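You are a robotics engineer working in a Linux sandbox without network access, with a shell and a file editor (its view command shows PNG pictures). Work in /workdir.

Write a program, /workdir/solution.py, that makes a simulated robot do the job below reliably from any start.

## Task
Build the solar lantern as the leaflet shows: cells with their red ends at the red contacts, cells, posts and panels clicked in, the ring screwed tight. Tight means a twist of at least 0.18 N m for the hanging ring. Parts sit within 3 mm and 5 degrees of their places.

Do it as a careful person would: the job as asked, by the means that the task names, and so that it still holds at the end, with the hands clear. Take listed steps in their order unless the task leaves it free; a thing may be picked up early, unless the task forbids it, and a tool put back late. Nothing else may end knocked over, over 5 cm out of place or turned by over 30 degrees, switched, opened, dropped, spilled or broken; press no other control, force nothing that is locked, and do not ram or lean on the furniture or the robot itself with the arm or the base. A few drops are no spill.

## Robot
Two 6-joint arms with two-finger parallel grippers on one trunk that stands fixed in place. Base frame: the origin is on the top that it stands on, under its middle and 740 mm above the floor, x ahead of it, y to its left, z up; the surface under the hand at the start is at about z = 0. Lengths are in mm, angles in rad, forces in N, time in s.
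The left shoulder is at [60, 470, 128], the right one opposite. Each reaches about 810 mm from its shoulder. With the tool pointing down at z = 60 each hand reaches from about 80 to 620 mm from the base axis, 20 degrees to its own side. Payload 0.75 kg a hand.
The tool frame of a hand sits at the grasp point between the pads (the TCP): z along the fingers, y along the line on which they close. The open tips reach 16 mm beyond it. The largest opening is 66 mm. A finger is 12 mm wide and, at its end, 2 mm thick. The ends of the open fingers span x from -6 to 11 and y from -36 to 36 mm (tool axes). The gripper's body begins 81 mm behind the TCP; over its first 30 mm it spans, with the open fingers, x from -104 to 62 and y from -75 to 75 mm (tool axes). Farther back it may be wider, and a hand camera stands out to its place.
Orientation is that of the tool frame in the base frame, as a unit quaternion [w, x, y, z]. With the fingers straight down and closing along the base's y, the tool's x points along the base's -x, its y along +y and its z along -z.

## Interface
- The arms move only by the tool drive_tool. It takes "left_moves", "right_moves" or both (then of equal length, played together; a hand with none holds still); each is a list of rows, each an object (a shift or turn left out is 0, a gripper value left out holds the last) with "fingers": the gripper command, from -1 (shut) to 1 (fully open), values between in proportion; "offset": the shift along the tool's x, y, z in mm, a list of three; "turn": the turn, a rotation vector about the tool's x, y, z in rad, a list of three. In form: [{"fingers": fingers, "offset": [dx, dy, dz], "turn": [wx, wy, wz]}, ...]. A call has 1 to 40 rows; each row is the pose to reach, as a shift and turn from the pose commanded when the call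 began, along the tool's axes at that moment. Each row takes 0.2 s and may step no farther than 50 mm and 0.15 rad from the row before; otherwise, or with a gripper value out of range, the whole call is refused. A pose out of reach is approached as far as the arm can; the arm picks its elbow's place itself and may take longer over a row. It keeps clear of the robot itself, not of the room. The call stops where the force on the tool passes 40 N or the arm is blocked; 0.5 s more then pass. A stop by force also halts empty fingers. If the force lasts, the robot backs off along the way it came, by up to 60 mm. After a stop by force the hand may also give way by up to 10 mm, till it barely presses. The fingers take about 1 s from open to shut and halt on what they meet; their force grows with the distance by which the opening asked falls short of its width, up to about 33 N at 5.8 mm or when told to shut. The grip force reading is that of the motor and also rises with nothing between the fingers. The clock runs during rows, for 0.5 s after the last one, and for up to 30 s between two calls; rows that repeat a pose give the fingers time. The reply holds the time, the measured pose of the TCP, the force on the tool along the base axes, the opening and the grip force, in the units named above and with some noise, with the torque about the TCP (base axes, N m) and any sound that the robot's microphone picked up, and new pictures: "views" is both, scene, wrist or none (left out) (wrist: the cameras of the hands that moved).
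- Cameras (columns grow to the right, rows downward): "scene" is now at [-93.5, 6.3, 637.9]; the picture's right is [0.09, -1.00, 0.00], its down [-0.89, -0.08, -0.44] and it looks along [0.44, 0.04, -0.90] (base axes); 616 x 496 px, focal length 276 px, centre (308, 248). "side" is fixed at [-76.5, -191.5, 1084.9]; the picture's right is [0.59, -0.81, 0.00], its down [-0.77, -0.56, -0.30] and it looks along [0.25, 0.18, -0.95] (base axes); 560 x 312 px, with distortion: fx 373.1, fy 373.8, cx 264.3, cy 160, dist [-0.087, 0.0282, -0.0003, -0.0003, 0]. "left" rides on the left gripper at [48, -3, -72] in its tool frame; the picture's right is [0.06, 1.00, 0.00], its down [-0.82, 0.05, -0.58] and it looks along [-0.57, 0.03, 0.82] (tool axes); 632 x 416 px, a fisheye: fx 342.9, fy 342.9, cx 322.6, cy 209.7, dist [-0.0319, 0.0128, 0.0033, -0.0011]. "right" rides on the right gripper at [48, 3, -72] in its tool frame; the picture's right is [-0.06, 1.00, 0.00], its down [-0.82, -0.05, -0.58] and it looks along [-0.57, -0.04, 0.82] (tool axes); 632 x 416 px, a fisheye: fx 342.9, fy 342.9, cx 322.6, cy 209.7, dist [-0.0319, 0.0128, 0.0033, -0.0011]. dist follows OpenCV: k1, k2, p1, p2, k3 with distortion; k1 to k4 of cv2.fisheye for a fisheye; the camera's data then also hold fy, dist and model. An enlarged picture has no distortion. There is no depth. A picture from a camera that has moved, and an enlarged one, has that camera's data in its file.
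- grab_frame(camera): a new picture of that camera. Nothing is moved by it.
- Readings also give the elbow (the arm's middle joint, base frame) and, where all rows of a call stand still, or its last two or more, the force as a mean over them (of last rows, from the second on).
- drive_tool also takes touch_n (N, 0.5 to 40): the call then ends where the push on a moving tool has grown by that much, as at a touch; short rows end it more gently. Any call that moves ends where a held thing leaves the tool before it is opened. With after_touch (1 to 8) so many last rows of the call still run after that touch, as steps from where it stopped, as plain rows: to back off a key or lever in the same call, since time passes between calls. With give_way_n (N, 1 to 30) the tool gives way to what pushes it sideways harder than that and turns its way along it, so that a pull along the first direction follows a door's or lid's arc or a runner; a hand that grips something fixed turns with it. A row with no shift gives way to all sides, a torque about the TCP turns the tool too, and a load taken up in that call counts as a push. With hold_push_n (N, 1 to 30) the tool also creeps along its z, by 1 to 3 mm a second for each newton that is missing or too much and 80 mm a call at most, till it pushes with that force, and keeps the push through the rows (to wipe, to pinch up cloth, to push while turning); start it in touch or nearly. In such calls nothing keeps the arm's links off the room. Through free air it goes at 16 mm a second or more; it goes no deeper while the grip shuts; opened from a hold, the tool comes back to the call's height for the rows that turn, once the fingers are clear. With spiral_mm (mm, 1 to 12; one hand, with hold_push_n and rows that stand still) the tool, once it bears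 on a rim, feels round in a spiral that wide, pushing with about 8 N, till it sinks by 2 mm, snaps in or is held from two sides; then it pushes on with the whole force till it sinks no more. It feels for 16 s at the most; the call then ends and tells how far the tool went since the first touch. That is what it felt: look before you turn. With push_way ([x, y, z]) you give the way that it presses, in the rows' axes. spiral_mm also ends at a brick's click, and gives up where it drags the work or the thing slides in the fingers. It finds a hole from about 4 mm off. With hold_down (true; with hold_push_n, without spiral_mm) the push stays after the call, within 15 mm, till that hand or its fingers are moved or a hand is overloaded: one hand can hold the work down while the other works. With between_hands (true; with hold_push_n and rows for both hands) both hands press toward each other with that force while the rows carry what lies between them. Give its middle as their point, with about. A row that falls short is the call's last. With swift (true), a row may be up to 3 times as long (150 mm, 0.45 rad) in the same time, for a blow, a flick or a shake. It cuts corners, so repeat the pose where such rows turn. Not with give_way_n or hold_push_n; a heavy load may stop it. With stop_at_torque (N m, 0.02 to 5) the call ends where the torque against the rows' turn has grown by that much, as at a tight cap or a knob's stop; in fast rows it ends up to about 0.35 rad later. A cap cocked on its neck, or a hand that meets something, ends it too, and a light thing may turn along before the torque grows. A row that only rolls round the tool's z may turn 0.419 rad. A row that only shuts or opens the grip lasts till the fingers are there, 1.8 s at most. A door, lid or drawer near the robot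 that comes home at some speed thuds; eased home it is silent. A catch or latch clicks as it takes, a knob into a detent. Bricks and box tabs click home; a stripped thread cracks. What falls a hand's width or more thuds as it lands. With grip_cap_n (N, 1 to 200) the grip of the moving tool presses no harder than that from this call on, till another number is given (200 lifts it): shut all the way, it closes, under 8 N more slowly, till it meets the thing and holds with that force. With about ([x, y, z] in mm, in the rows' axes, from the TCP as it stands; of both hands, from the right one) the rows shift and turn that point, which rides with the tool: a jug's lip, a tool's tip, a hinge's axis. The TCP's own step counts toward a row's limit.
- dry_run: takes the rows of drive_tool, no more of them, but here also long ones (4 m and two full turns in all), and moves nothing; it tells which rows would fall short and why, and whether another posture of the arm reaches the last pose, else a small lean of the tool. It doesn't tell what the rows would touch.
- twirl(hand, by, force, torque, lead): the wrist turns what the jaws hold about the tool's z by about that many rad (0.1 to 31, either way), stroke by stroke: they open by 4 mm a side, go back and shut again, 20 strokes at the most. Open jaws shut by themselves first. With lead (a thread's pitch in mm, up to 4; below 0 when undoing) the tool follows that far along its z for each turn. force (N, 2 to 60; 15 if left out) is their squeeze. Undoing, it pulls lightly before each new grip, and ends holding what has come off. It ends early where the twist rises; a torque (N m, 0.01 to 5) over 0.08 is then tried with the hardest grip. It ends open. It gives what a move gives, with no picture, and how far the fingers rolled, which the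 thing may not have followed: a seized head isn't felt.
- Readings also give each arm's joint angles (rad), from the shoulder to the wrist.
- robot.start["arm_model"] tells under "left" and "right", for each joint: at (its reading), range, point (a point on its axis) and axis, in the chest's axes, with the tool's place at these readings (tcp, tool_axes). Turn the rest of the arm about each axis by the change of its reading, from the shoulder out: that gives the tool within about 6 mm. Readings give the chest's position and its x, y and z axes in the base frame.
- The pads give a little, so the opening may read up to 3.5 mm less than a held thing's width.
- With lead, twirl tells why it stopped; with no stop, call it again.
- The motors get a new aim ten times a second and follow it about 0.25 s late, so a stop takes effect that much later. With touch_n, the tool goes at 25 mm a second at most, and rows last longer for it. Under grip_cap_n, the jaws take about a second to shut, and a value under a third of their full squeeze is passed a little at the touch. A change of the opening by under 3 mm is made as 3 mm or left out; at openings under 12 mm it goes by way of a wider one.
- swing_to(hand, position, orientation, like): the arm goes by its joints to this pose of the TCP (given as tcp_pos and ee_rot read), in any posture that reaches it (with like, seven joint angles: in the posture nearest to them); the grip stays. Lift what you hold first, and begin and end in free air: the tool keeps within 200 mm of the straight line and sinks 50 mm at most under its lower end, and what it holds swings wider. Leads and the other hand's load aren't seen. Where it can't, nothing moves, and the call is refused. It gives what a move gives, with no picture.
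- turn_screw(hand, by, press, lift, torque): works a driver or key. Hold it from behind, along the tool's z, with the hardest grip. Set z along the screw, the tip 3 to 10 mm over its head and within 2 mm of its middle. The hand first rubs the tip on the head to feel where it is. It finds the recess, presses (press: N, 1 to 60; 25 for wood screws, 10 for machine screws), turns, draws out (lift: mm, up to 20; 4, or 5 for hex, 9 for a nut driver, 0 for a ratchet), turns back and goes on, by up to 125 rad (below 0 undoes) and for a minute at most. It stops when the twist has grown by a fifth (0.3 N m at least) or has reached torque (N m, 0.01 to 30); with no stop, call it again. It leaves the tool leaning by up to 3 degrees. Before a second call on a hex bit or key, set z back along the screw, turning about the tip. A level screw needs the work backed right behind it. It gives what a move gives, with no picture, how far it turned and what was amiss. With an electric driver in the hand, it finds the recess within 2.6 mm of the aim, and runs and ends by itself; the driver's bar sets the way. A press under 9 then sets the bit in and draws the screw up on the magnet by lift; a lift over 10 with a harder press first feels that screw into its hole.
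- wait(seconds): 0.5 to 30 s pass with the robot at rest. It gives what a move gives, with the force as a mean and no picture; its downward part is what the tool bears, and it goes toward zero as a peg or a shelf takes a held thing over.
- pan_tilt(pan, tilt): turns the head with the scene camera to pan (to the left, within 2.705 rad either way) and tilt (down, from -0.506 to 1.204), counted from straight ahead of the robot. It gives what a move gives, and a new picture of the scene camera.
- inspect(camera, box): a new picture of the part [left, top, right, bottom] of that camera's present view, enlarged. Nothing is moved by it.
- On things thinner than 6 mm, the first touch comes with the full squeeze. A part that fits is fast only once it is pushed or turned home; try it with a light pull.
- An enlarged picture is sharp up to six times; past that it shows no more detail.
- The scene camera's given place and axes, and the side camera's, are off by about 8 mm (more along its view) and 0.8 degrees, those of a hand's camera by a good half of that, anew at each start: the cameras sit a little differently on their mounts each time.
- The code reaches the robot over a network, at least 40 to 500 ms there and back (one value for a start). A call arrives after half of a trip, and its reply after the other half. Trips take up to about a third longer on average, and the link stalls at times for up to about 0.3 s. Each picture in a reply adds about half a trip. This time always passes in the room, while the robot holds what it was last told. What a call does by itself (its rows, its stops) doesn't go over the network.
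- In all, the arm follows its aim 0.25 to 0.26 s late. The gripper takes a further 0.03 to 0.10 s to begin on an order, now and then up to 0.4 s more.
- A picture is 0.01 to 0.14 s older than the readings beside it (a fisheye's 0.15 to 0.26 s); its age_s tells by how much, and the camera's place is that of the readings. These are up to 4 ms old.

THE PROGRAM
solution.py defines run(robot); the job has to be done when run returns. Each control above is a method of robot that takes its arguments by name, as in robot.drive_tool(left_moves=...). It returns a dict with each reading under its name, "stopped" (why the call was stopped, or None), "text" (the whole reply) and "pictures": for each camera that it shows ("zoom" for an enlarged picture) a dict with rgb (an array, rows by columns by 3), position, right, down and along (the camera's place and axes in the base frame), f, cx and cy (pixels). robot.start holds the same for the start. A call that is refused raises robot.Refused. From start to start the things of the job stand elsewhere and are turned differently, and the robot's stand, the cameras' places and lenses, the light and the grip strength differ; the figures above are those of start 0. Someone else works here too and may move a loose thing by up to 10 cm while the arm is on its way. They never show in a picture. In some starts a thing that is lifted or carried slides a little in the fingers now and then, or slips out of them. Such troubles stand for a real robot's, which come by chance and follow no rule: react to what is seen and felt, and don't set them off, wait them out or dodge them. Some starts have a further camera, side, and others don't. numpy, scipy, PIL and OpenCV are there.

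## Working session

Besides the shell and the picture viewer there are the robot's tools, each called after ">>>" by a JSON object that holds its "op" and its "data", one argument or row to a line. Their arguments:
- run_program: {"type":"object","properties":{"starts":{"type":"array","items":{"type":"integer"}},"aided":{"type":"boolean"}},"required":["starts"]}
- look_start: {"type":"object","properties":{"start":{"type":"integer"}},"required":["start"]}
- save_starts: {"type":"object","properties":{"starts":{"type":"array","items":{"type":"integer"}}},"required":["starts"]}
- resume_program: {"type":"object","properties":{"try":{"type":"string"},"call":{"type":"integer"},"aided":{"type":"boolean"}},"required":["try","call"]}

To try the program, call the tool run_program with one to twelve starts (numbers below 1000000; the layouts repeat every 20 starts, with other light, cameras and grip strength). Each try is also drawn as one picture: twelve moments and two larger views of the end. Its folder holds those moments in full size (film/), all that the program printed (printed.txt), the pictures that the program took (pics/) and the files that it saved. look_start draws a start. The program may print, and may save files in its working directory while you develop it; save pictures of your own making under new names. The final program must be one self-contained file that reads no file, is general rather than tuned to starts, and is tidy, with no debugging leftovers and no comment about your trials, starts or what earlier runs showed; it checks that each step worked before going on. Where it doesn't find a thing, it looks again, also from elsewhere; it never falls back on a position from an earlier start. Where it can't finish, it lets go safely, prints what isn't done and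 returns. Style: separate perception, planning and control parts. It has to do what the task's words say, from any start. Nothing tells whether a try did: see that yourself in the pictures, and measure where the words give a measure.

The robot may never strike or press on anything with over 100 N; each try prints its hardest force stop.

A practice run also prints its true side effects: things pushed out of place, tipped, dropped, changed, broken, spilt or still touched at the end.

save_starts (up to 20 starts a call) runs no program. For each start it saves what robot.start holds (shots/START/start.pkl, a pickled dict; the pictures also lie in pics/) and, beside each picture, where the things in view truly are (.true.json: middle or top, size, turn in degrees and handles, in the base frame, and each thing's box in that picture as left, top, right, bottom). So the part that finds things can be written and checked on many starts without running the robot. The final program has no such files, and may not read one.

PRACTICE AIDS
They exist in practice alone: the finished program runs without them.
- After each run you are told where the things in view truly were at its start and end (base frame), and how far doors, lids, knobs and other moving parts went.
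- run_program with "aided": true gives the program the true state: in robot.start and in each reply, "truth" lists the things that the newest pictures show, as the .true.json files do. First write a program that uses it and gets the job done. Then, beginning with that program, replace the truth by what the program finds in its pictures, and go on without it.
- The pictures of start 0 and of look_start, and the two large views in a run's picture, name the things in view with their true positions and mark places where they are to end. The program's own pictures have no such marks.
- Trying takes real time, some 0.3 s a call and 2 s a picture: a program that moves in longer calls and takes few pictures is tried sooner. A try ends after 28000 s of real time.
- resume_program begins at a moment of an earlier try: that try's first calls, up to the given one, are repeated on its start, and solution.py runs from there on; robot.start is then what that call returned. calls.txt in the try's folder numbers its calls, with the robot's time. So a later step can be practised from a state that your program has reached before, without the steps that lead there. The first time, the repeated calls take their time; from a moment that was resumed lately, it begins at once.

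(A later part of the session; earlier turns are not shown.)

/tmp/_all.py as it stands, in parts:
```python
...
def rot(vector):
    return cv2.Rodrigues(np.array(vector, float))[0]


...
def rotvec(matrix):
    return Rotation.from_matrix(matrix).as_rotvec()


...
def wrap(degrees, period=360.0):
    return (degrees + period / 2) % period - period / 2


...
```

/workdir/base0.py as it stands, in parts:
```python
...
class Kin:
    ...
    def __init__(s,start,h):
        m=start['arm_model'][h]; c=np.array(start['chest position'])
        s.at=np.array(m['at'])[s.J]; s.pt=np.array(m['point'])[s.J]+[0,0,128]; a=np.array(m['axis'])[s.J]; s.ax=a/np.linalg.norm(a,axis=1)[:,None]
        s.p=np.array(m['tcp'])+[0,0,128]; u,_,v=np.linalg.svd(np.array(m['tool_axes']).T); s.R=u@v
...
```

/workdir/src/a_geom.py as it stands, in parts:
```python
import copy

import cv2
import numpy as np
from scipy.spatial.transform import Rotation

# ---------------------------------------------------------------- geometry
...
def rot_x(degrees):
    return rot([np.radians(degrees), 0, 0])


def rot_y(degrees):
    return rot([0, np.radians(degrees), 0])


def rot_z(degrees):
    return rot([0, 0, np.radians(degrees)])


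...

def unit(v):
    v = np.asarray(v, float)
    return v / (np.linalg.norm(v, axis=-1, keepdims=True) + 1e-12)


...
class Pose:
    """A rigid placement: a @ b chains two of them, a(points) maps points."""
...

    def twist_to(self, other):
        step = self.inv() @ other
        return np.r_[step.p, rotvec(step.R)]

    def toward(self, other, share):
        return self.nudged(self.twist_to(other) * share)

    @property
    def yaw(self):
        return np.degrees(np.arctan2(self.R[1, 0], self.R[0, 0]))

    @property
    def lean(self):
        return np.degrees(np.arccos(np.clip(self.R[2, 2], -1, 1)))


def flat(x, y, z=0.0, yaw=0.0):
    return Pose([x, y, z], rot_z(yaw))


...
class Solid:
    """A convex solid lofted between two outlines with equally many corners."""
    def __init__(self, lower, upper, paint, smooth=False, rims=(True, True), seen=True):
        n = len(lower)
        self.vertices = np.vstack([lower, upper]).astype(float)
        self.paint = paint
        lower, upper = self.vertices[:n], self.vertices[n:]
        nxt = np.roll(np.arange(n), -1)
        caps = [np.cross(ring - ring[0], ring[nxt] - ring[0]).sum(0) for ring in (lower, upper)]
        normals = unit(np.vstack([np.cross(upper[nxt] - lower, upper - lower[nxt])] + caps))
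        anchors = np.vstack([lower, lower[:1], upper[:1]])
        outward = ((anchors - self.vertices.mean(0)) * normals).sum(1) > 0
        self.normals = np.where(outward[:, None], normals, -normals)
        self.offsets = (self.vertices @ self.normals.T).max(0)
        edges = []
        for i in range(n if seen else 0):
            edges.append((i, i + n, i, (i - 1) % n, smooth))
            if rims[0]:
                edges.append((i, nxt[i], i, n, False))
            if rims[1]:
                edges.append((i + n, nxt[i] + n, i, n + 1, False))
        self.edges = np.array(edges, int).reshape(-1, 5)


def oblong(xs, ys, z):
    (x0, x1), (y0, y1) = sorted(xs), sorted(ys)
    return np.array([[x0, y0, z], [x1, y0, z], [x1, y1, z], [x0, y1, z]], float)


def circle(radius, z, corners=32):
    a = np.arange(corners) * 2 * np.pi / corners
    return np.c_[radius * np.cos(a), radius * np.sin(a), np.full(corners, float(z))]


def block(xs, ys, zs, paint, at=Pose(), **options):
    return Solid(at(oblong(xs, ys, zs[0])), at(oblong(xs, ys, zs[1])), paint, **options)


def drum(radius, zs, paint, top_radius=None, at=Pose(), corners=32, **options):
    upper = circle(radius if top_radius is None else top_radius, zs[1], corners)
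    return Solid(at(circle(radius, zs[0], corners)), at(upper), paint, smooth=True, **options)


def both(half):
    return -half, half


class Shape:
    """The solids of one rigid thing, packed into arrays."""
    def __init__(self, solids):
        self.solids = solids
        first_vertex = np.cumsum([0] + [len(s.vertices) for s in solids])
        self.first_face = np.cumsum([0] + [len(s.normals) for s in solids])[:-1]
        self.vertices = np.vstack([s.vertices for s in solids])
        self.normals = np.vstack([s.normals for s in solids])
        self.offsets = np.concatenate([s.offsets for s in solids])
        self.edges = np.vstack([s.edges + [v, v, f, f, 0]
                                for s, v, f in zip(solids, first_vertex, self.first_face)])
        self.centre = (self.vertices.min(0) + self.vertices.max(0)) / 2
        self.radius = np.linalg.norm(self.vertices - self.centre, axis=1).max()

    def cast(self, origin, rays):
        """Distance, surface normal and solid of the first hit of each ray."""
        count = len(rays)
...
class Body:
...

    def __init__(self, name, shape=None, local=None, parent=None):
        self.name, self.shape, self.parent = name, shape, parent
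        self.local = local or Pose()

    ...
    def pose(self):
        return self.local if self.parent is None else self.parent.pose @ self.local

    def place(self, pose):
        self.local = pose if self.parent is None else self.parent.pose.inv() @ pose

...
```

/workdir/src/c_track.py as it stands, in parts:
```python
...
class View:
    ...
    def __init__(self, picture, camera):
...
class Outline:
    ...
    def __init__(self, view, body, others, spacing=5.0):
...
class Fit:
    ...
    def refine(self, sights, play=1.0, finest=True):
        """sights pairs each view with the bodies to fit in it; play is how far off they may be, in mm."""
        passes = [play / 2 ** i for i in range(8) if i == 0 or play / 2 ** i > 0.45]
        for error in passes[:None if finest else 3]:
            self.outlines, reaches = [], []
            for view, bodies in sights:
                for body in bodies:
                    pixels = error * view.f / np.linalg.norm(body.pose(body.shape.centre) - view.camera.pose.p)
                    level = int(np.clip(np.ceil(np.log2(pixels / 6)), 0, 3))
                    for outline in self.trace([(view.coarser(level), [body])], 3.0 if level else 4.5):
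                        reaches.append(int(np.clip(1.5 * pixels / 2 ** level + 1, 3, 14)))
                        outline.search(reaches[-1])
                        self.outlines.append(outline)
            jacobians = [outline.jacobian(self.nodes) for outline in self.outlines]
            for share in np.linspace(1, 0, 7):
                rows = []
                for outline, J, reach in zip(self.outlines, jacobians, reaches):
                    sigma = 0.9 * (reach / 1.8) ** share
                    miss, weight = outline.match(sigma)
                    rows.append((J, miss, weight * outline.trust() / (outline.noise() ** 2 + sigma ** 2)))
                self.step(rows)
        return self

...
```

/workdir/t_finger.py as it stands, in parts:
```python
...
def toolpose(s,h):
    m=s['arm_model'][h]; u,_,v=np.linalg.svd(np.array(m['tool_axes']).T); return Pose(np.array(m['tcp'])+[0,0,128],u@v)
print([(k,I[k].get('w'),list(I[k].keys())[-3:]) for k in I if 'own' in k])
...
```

View /workdir/v/a.png

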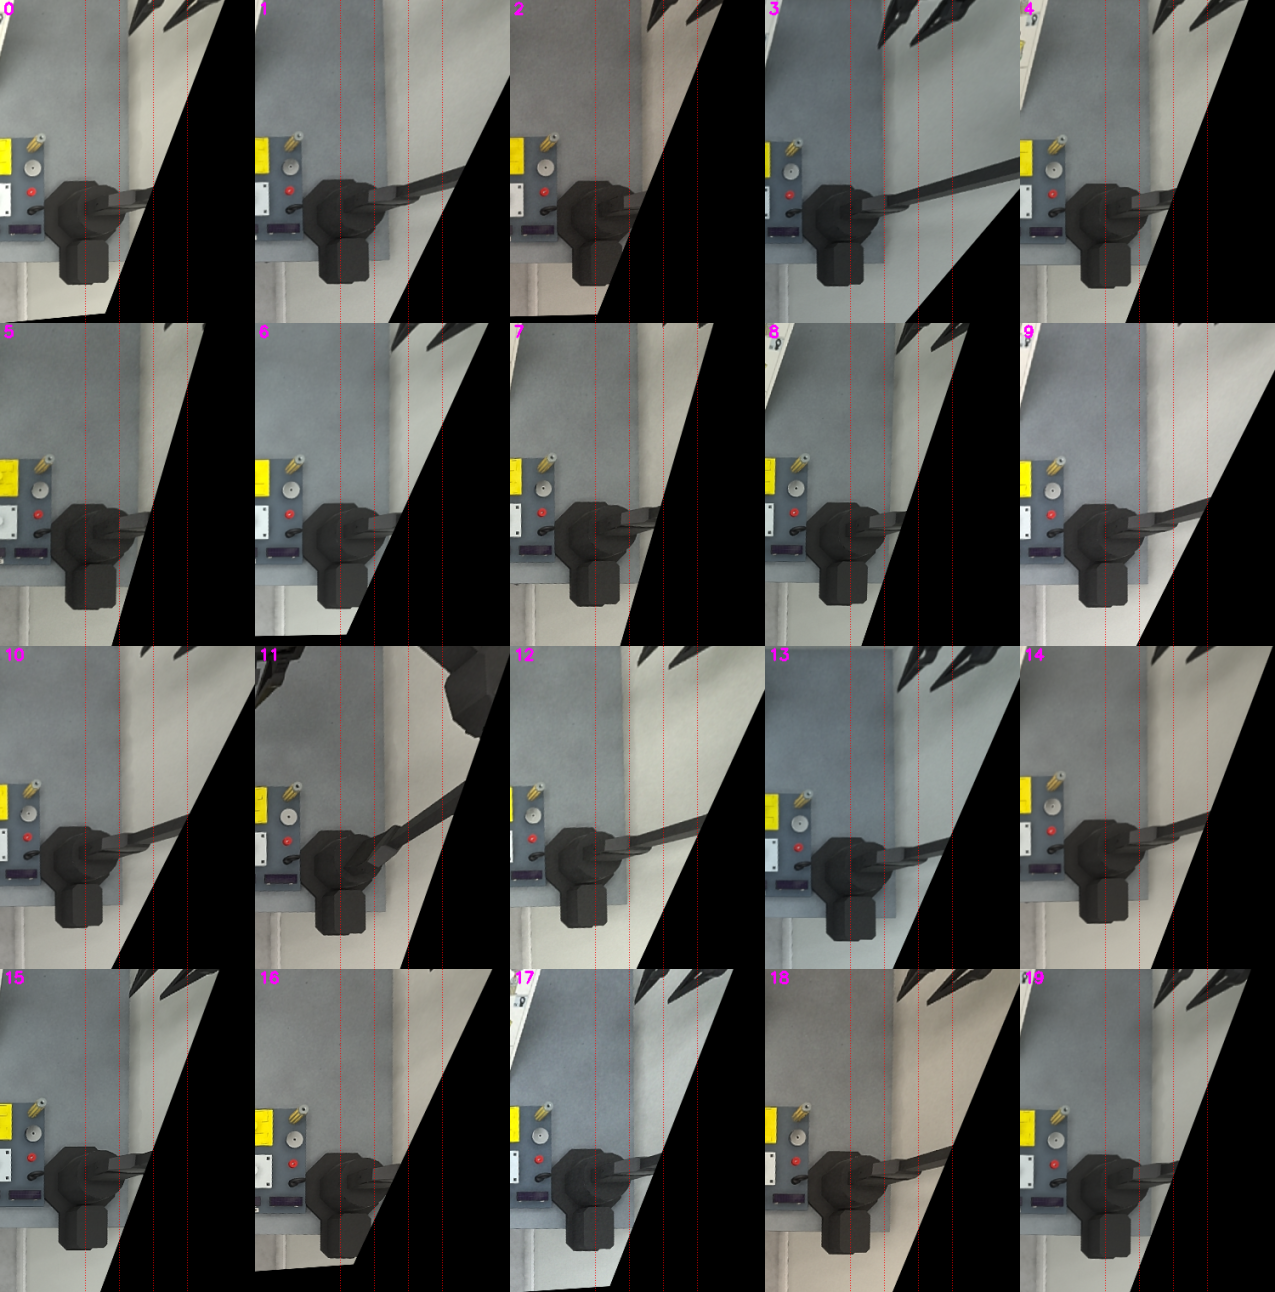

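```bash
cd /workdir; mkdir -p old; cp src/b_kit.py old/b_kit_param.py
cat > src/b_kit.py <<'E'


# ---------------------------------------------------------------- the kit's parts and the gripper

# Red, green, blue of a face turned up, and how freely its look may vary.
PAINTS = {
    "table": (112, 120, 126, 1.6), "room": (140, 140, 135, 2.5), "slate": (85, 97, 108, 1.0),
    "green": (60, 152, 82, 1.3), "white": (208, 213, 212, 1.0), "hole": (75, 78, 78, 1.4),
    "yellow": (220, 208, 25, 1.2), "ochre": (130, 120, 15, 1.4), "gold": (205, 170, 40, 1.2),
    "red": (205, 50, 48, 1.2), "teal": (55, 165, 170, 1.2), "black": (42, 42, 41, 1.0),
    "frost": (235, 243, 243, 1.2), "grey": (150, 158, 156, 1.2), "paper": (225, 222, 210, 1.2),
    "mirror": (175, 175, 172, 1.3), "steel": (150, 155, 152, 2.0), "thread": (205, 203, 203, 1.6),
    "rust": (170, 75, 50, 1.8), "solar": (62, 55, 72, 1.6), "groove": (22, 22, 22, 1.0),
}
SIDES = (-1, 1)
ROD_TOP = 161.0
FINGERTIP = np.array([2.0, 0.0, 16.0])
WIDEST = 66.0


def taper(lower, upper, paint, **options):
    return Solid(oblong(*lower), oblong(*upper), paint, **options)


def spot(radius, z, paint):
    return drum(radius, (z, z + 0.05), paint, corners=20, rims=(False, True))


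def base_shape():
    solids = [block(both(56), both(46), (0, 5), "green"),
              drum(3, (3, 145), "steel", corners=16, rims=(False, False)),
              drum(3, (145, ROD_TOP - 1.2), "thread", corners=16, rims=(False, False)),
              drum(3, (ROD_TOP - 1.2, ROD_TOP), "thread", 2, corners=16, rims=(False, True)),
              block(both(11), (-48, -46), (9, 19), "black", seen=False)]
    for s in SIDES:
        end, side = (s * 56, s * 53.1), (s * 46, s * 43.1)
        solids += [block(end, both(46), (0, 25), "green"), block(both(56), side, (0, 25), "green"),
                   taper((end, both(46), 25), ((s * 56, s * 54), both(46), 27), "green"),
                   taper((both(56), side, 25), (both(56), (s * 46, s * 44), 27), "green")]
        for y in (-21, 21):
            xs, ys = (s * 33.1, s * 34.9), (y - 7, y + 7)
            solids += [block(xs, ys, (5, 18), "rust" if s > 0 else "green"),
                       taper((xs, ys, 18), ((s * 33.6, xs[1]), ys, 19.6), "red" if s > 0 else "frost")]
            solids += [block((s * 23, s * 25), (y + t * 9.5, y + t * 12.5), (5, 17), "green") for t in SIDES]
    return Shape(solids)


def cell_shape():
    lying = Pose(R=rot_y(90))
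    return Shape([drum(9, (-32.5, 24.3), "teal", at=lying), drum(9, (24.3, 31.3), "red", at=lying)])


def deck_shape():
    sockets = [block(both(4.4), both(4.4), (16, 16.05), "hole", at=flat(s * 46, t * 36), rims=(False, True))
               for s in SIDES for t in SIDES]
    return Shape([block(both(56), both(46), (4, 16), "white"), drum(13, (16, 28), "white"), spot(3.7, 28, "hole"),
                  block(both(52), both(42), (0, 4), "white", seen=False)] + sockets)


def column_shape():
    strips = [block((10, 12.6), both(2.2), (7.5, 49), "gold", at=flat(0, 0, 0, a)) for a in range(0, 360, 45)]
    return Shape([drum(12, (0, 56), "grey"), spot(3.9, 56, "hole")] + strips)


def cone_shape():
    return Shape([drum(23, (0, 13.9), "slate", rims=(False, False)),
                  drum(23, (13.9, 14), "mirror", rims=(False, True)), spot(3.7, 14, "black")])


def post_shape():
    solids = [block(both(3), both(3), (8, 93), "groove"), block(both(4), both(4), (0, 8), "black")]
    for s in SIDES:
        for t in SIDES:
            rib = (s * 1.9, s * 6), (t * 1.9, t * 6)
            solids += [block(*rib, (8, 90), "black"),
                       taper((*rib, 90), ((s * 3.55, s * 6), (t * 3.55, t * 6), 93), "black")]
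    return Shape(solids)


def pane_shape(width):
    return Shape([block(both(width / 2), both(1.5), (0, 83), "frost")])


def roof_shape():
    solids = [block(both(60), both(50), (5.5, 10.6), "yellow"), drum(13, (10.6, 23), "yellow"), spot(3.7, 23, "ochre")]
    for s in SIDES:
        solids += [block(both(47.5), (s * y, s * (y + 2)), (10.6, 12.6), "yellow") for y in (15.5, 44.5)]
        solids += [block((t * 45.5, t * 47.5), (s * 17.5, s * 44.5), (10.6, 12.6), "yellow") for t in SIDES]
    return Shape(solids)


def seal_shape():
    return Shape([drum(11, (0, 8), "red"), spot(4, 8, "hole")])


def ring_shape():
    section = circle(4, 0, 12) + [14.9, 0, 0]
    turns = [section @ rot_y(a).T + [0, 0, 31.3] for a in np.linspace(0, 360, 19)]
    hoop = [Solid(a, b, "black", smooth=True, rims=(False, False)) for a, b in zip(turns, turns[1:])]
    return Shape(hoop + [drum(11, (0, 14), "black")])


def panel_shape():
    return Shape([block(both(45), both(13), (0, 5), "solar")])


def finger_shape(side):
    def section(back, xs):
        return oblong(xs, (side * 0.07 * back, side * (1.3 + 0.38 * back)), FINGERTIP[2] - back)

    tip, middle, knuckle = section(0, (-3.1, 7.0)), section(34, (-13, 14.8)), section(60, (-27, 31))
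    return Shape([Solid(tip, middle, "black", rims=(True, False)), Solid(middle, knuckle, "black", seen=False),
                  block((-27, 31), (side * 4, side * 26), (-44, -77), "black", seen=False)])


def palm_shape():
    boxes = [(both(22), both(75), (-77, -110)), (both(30), both(30), (-110, -215)),
             ((-50, -107), both(22), (-103, -152)), ((-22, -50), both(12), (-112, -135))]
    return Shape([block(*box, "black", seen=False) for box in boxes])


def lens_shape():
    return Shape([block(both(9), both(9), (-17, 0), "black", seen=False)])


def hand_down(yaw, tilt=0.0):
    """Fingers down, the camera on the side named by yaw, the wrist leaning that way by tilt."""
    return rot_z(yaw) @ rot_y(tilt) @ rot_x(180)


def grip(x, z, yaw=0.0, tilt=0.0):
    """The tool's pose in a part's frame: fingertips at height z, and x along yaw from its middle."""
    R = hand_down(yaw, tilt)
    return Pose(rot_z(yaw) @ [x, 0, z] - R @ FINGERTIP, R)


def turns(step):
    return [rot_z(a) for a in np.arange(0, 360, step)]


@dataclass(eq=False)
class Kind:
    name: str
    shape: Shape
    key: str            # the paint by which it is spotted
    period: float       # it looks the same after a turn by so many degrees; 0 if it is round
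    rest: float         # height of its frame as it waits on a tray
    width: float = 0.0  # across the grip
    grips: tuple = ()
    alike: tuple = ()   # turns in its own frame that make no difference to the build
    entry: float = 0.0  # height over its seat at which it first meets the lantern
    click: float = 0.0  # push in N that clicks it in


BASE = Kind("base", base_shape(), "green", 360, 0)
CELL = Kind("cell", cell_shape(), "teal", 360, 20, 18,
            [grip(-s * x, -4, yaw, -s * tilt) for s in SIDES for yaw in (0, 180) for x in (8, 12) for tilt in (20, 28)],
            [rot_x(a) for a in (0, -8, 8, -13, 13)], entry=14, click=18)
DECK = Kind("deck", deck_shape(), "white", 180, 8, 26,
            [grip(-2, 19.5, yaw, 21) for yaw in range(0, 360, 30)], turns(180), entry=ROD_TOP - 23)
COLUMN = Kind("LED column", column_shape(), "gold", 45, 8, 25, [grip(0, 40)], turns(45), entry=ROD_TOP - 51)
CONE = Kind("mirror cone", cone_shape(), "mirror", 0, 8, 46, [grip(0, 5)], turns(30), entry=ROD_TOP - 107)
POST = Kind("post", post_shape(), "black", 90, 9, 12, [grip(0, 73)], turns(90), entry=8, click=18)
WIDE_PANE = Kind("wide pane", pane_shape(85), "frost", 180, 8, 3, [grip(12, 71)], turns(180), entry=85)
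NARROW_PANE = Kind("narrow pane", pane_shape(65), "frost", 180, 8, 3, [grip(6, 71)], turns(180), entry=85)
ROOF = Kind("roof", roof_shape(), "yellow", 180, 8, 26,
            [grip(0, 14.5, yaw) for yaw in range(0, 360, 30)], turns(180), entry=ROD_TOP - 118.5)
SEAL = Kind("seal", seal_shape(), "red", 0, 8, 22,
            [grip(0, 2 + abs(tilt) / 12, 0, tilt) for tilt in (0, -15, 15)], turns(30), entry=ROD_TOP - 141.5)
RING = Kind("ring", ring_shape(), "black", 180, 8, 8, [grip(0, 30, 0, tilt) for tilt in (0, -20, 20)], turns(180), entry=12)
PANEL = Kind("solar panel", panel_shape(), "solar", 180, 16, 26,
             [grip(s * x, 4.5, 0, s * tilt) for s in SIDES for x in (14, 20) for tilt in (20, 28)], turns(180),
             entry=2, click=18)

# The leaflet's steps: each part and its seat in the base's frame.
STEPS = ([(CELL, flat(0, y, 14)) for y in (21, -21)]
         + [(DECK, flat(0, 0, 23)), (COLUMN, flat(0, 0, 51)), (CONE, flat(0, 0, 107))]
         + [(POST, flat(s * 46, t * 36, 31)) for s in (1, -1) for t in (1, -1)]
         + [(WIDE_PANE, flat(0, t * 36, 39)) for t in (1, -1)]
         + [(NARROW_PANE, flat(s * 46, 0, 39, 90)) for s in (1, -1)]
         + [(ROOF, flat(0, 0, 118.5)), (SEAL, flat(0, 0, 141.5)), (RING, flat(0, 0, 149.5))]
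         + [(PANEL, flat(0, y, 129.1)) for y in (31, -31)])
E
python3 - <<'E'
import re
p='/workdir/src/a_geom.py'; s=open(p).read()
s=s.replace("import copy\n","import copy\nfrom dataclasses import dataclass\n").replace("from scipy.spatial.transform import Rotation\n","from scipy.optimize import least_squares\nfrom scipy.spatial.transform import Rotation\n")
s=s.replace('''def unit(v):''','''def from_axes(x, y, z):
    """The rotation nearest to three rounded axes."""
    u, _, v = np.linalg.svd(np.array([x, y, z], float).T)
    return u @ v


def unit(v):''')
s=s.replace('''        self.radius = np.linalg.norm(self.vertices - self.centre, axis=1).max()
''','''        self.radius = np.linalg.norm(self.vertices - self.centre, axis=1).max()
        dots = np.vstack([s.skin() for s in solids])
        self.skin = dots[np.unique(np.round(dots / 2.5), axis=0, return_index=True)[1]]
''')
s=s.replace('''        self.edges = np.array(edges, int).reshape(-1, 5)
''','''        self.edges = np.array(edges, int).reshape(-1, 5)

    def skin(self):
        """Points along all edges, 3 mm apart at most."""
        lower, upper = np.split(self.vertices, 2)
        starts = np.vstack([lower, lower, upper])
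        ends = np.vstack([upper, np.roll(lower, 1, 0), np.roll(upper, 1, 0)])
        return np.vstack([np.linspace(a, b, int(np.linalg.norm(b - a) / 3) + 2) for a, b in zip(starts, ends)])
''')
s=s.replace('''    def __init__(self, name, shape=None, local=None, parent=None):
        self.name, self.shape, self.parent = name, shape, parent
''','''    def __init__(self, shape=None, local=None, parent=None):
        self.shape, self.parent = shape, parent
''')
s=s.replace('''    def place(self, pose):''','''    @property
    def centre(self):
        return self.pose(self.shape.centre)

    def place(self, pose):''')
open(p,'w').write(s)
p='/workdir/src/c_track.py'; s=open(p).read()
s=s.replace("body.pose(body.shape.centre)","body.centre")
open(p,'w').write(s)
E
python3 -c "
import time;t=time.time()
exec(open('/workdir/dev.py').read());print(time.time()-t,[(k.name,len(k.shape.skin),len(k.shape.normals)) for k in (BASE,CELL,DECK,COLUMN,CONE,POST,ROOF,RING,WIDE_PANE)])"
```

```text
0.4834632873535156 [('base', 1792, 210), ('cell', 736, 68), ('deck', 796, 92), ('LED column', 964, 104), ('mirror cone', 248, 90), ('post', 512, 60), ('roof', 1176, 110), ('ring', 518, 286), ('wide pane', 232, 6)]
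```

```bash
cd /workdir; cat > src/e_kin.py <<'E'


# ---------------------------------------------------------------- planning: kinematics

JOINTS = [0, 1, 3, 4, 5, 6]


class Chain:
    """An arm's six joints as its motors reckon them."""

    def __init__(self, model, chest):
        self.zero = np.array(model["at"])[JOINTS]
        self.limits = np.array(model["range"])[JOINTS]
        self.points = np.array(model["point"])[JOINTS] + chest
        self.axes = unit(np.array(model["axis"])[JOINTS])
        self.tip = Pose(np.add(model["tcp"], chest), from_axes(*model["tool_axes"]))

    def walk(self, q):
        """The joints' axes and points, and the tool's pose."""
        R, shift = np.eye(3), np.zeros(3)
        axes, points = np.empty((6, 3)), np.empty((6, 3))
        for i, angle in enumerate(q - self.zero):
            axes[i], points[i] = R @ self.axes[i], R @ self.points[i] + shift
            R = R @ rot(self.axes[i] * angle)
            shift = points[i] - R @ self.points[i]
        return axes, points, Pose(shift, R) @ self.tip

    def pose(self, q):
        return self.walk(q)[2]

    def jacobian(self, q, point):
        """How a point that rides with the tool shifts and turns with each joint."""
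        axes, points, _ = self.walk(q)
        return np.vstack([np.cross(axes, point - points).T, axes.T])

    def weight(self, q):
        """The torques, in N m, that the arm's own weight puts on its joints."""
        axes, points, tool = self.walk(q)
        torques = np.zeros(6)
        for newtons, place, carriers in ((6.5, points[2], 2), (2.0, points[4], 3), (7.0, tool([-8, 0, -125]), 6)):
            torques[:carriers] -= newtons * np.cross(axes, place - points)[:carriers, 2] / 1000
        return torques

    def seed(self, pose):
        """Joints that reach toward the pose with the elbow up."""
        foot = self.points[0]
        azimuth = [np.arctan2(p[1] - foot[1], p[0] - foot[0]) for p in (pose([0, 0, -200]), self.points[4])]
        waist = self.zero[0] + self.axes[0, 2] * wrap(azimuth[0] - azimuth[1], 2 * np.pi)
        q = np.array([waist, 0, 1.6, 0, 1.5, 0])
        axes, _, tool = self.walk(q)
        between = tool.R.T @ pose.R
        q[5] = np.arctan2(between[1, 0] - between[0, 1], between[0, 0] + between[1, 1]) * (axes[5] @ tool.R[:, 2])
        return q

    def solve(self, pose, near=None):
        """The joints for a pose, next to near if that is given; None if there are none."""
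        q = self.seed(pose) if near is None else np.array(near, float)
        for _ in range(25):
            axes, points, tool = self.walk(q)
            miss = np.r_[(pose.p - tool.p) / 300, rotvec(pose.R @ tool.R.T)]
            if np.abs(miss).max() < 1e-6:
                return q if near is not None else np.r_[q[:5], wrap(q[5], 2 * np.pi)]
            J = np.vstack([np.cross(axes, tool.p - points).T / 300, axes.T])
            step = np.linalg.solve(J.T @ J + 1e-6 * np.eye(6), J.T @ miss)
            q += step * min(1.0, 0.5 / np.abs(step).max())
        return None
E
python3 - <<'E'
exec(open('/workdir/dev.py').read())
s=pickle.load(open('shots/0/start.pkl','rb'))
C=Chain(s['arm_model']['right'],np.array(s['chest position']))
t=time.time()
for name,xy,z0 in [('ring',(75,-330),38),('pan2',(22,-308),20),('pan1',(22,-192),20),('seal',(130,-330),10),('cone',(195,-330),13),('deck',(105,-210),27)]:
    az=np.degrees(np.arctan2(xy[1]+470,xy[0]-60))
    for tilt in (-20,0,20,30):
        out=[]
        for dz in (0,30,60,120):
            T=flat(*xy,z0+dz)@grip(0,0,az,tilt); q=C.solve(T)
            out.append(None if q is None else (int(C.walk(q)[1][2][1]),round(q[1],2),round(q[2],2),round(q[4],2)))
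        print(name,tilt,*[str(o).replace('np.float64','') for o in out])
print(time.time()-t)
E
```

```text
ring -20 (-684, (-0.98), (2.91), (0.86)) (-697, (-1.04), (2.82), (1.01)) (-702, (-1.07), (2.72), (1.14)) (-701, (-1.06), (2.52), (1.33))
ring 0 (-586, (-0.59), (2.71), (1.02)) (-606, (-0.66), (2.64), (1.17)) (-619, (-0.71), (2.55), (1.3)) (-629, (-0.75), (2.37), (1.52))
ring 20 (-487, (-0.25), (2.52), (1.22)) (-510, (-0.33), (2.46), (1.36)) (-528, (-0.39), (2.4), (1.48)) (-550, (-0.46), (2.24), (1.71))
ring 30 (-440, (-0.1), (2.43), (1.33)) (-464, (-0.18), (2.38), (1.46)) (-483, (-0.24), (2.33), (1.58)) (-510, (-0.33), (2.19), (1.8))
pan2 -20 (-623, (-0.74), (2.9), (0.63)) (-649, (-0.84), (2.83), (0.81)) (-663, (-0.9), (2.74), (0.96)) (-673, (-0.95), (2.55), (1.19))
pan2 0 (-535, (-0.42), (2.68), (0.88)) (-560, (-0.51), (2.61), (1.03)) (-578, (-0.57), (2.54), (1.17)) (-598, (-0.64), (2.37), (1.41))
pan2 20 (-446, (-0.12), (2.46), (1.15)) (-471, (-0.2), (2.42), (1.27)) (-490, (-0.27), (2.36), (1.4)) (-517, (-0.36), (2.22), (1.63))
pan2 30 (-404, (0.03), (2.36), (1.28)) (-428, (-0.06), (2.33), (1.39)) (-448, (-0.12), (2.28), (1.51)) (-477, (-0.22), (2.15), (1.73))
pan1 -20 (-477, (-0.22), (2.58), (0.44)) (-504, (-0.31), (2.52), (0.58)) (-526, (-0.38), (2.46), (0.71)) (-553, (-0.47), (2.32), (0.95))
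pan1 0 (-420, (-0.03), (2.31), (0.87)) (-440, (-0.1), (2.26), (0.98)) (-457, (-0.16), (2.2), (1.09)) (-480, (-0.23), (2.07), (1.31))
pan1 20 (-353, (0.2), (2.04), (1.25)) (-369, (0.14), (2.01), (1.34)) (-384, (0.09), (1.96), (1.44)) (-406, (0.02), (1.84), (1.64))
pan1 30 (-319, (0.32), (1.92), (1.42)) (-335, (0.26), (1.89), (1.51)) (-349, (0.21), (1.85), (1.61)) (-370, (0.14), (1.73), (1.79))
seal -20 (-615, (-0.76), (2.95), (0.6)) (-642, (-0.88), (2.87), (0.8)) (-656, (-0.94), (2.79), (0.95)) (-665, (-0.99), (2.6), (1.19))
seal 0 (-531, (-0.42), (2.72), (0.84)) (-557, (-0.52), (2.66), (1.0)) (-575, (-0.59), (2.59), (1.14)) (-595, (-0.67), (2.43), (1.39))
seal 20 (-448, (-0.12), (2.51), (1.1)) (-472, (-0.21), (2.47), (1.23)) (-492, (-0.28), (2.41), (1.36)) (-520, (-0.38), (2.27), (1.6))
seal 30 (-408, (0.03), (2.41), (1.23)) (-432, (-0.06), (2.37), (1.35)) (-452, (-0.13), (2.33), (1.47)) (-482, (-0.24), (2.21), (1.7))
cone -20 (-544, (-0.54), (2.85), (0.49)) (-568, (-0.66), (2.78), (0.67)) (-583, (-0.74), (2.7), (0.83)) (-598, (-0.82), (2.53), (1.08))
cone 0 (-489, (-0.29), (2.6), (0.82)) (-509, (-0.37), (2.55), (0.97)) (-523, (-0.44), (2.48), (1.1)) (-541, (-0.53), (2.33), (1.34))
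cone 20 (-430, (-0.02), (2.37), (1.13)) (-447, (-0.09), (2.33), (1.25)) (-462, (-0.16), (2.28), (1.37)) (-482, (-0.25), (2.15), (1.59))
cone 30 (-401, (0.12), (2.27), (1.28)) (-417, (0.04), (2.23), (1.39)) (-432, (-0.02), (2.19), (1.5)) (-453, (-0.12), (2.08), (1.71))
deck -20 (-501, (-0.3), (2.62), (0.48)) (-528, (-0.39), (2.56), (0.62)) (-548, (-0.46), (2.5), (0.76)) (-572, (-0.54), (2.34), (1.0))
deck 0 (-440, (-0.1), (2.35), (0.89)) (-461, (-0.17), (2.3), (1.0)) (-477, (-0.22), (2.25), (1.12)) (-499, (-0.29), (2.1), (1.34))
deck 20 (-370, (0.14), (2.1), (1.25)) (-387, (0.08), (2.06), (1.35)) (-402, (0.03), (2.01), (1.45)) (-424, (-0.04), (1.88), (1.65))
deck 30 (-336, (0.26), (1.98), (1.42)) (-352, (0.2), (1.95), (1.51)) (-366, (0.15), (1.9), (1.61)) (-388, (0.08), (1.79), (1.8))
0.11221170425415039
```

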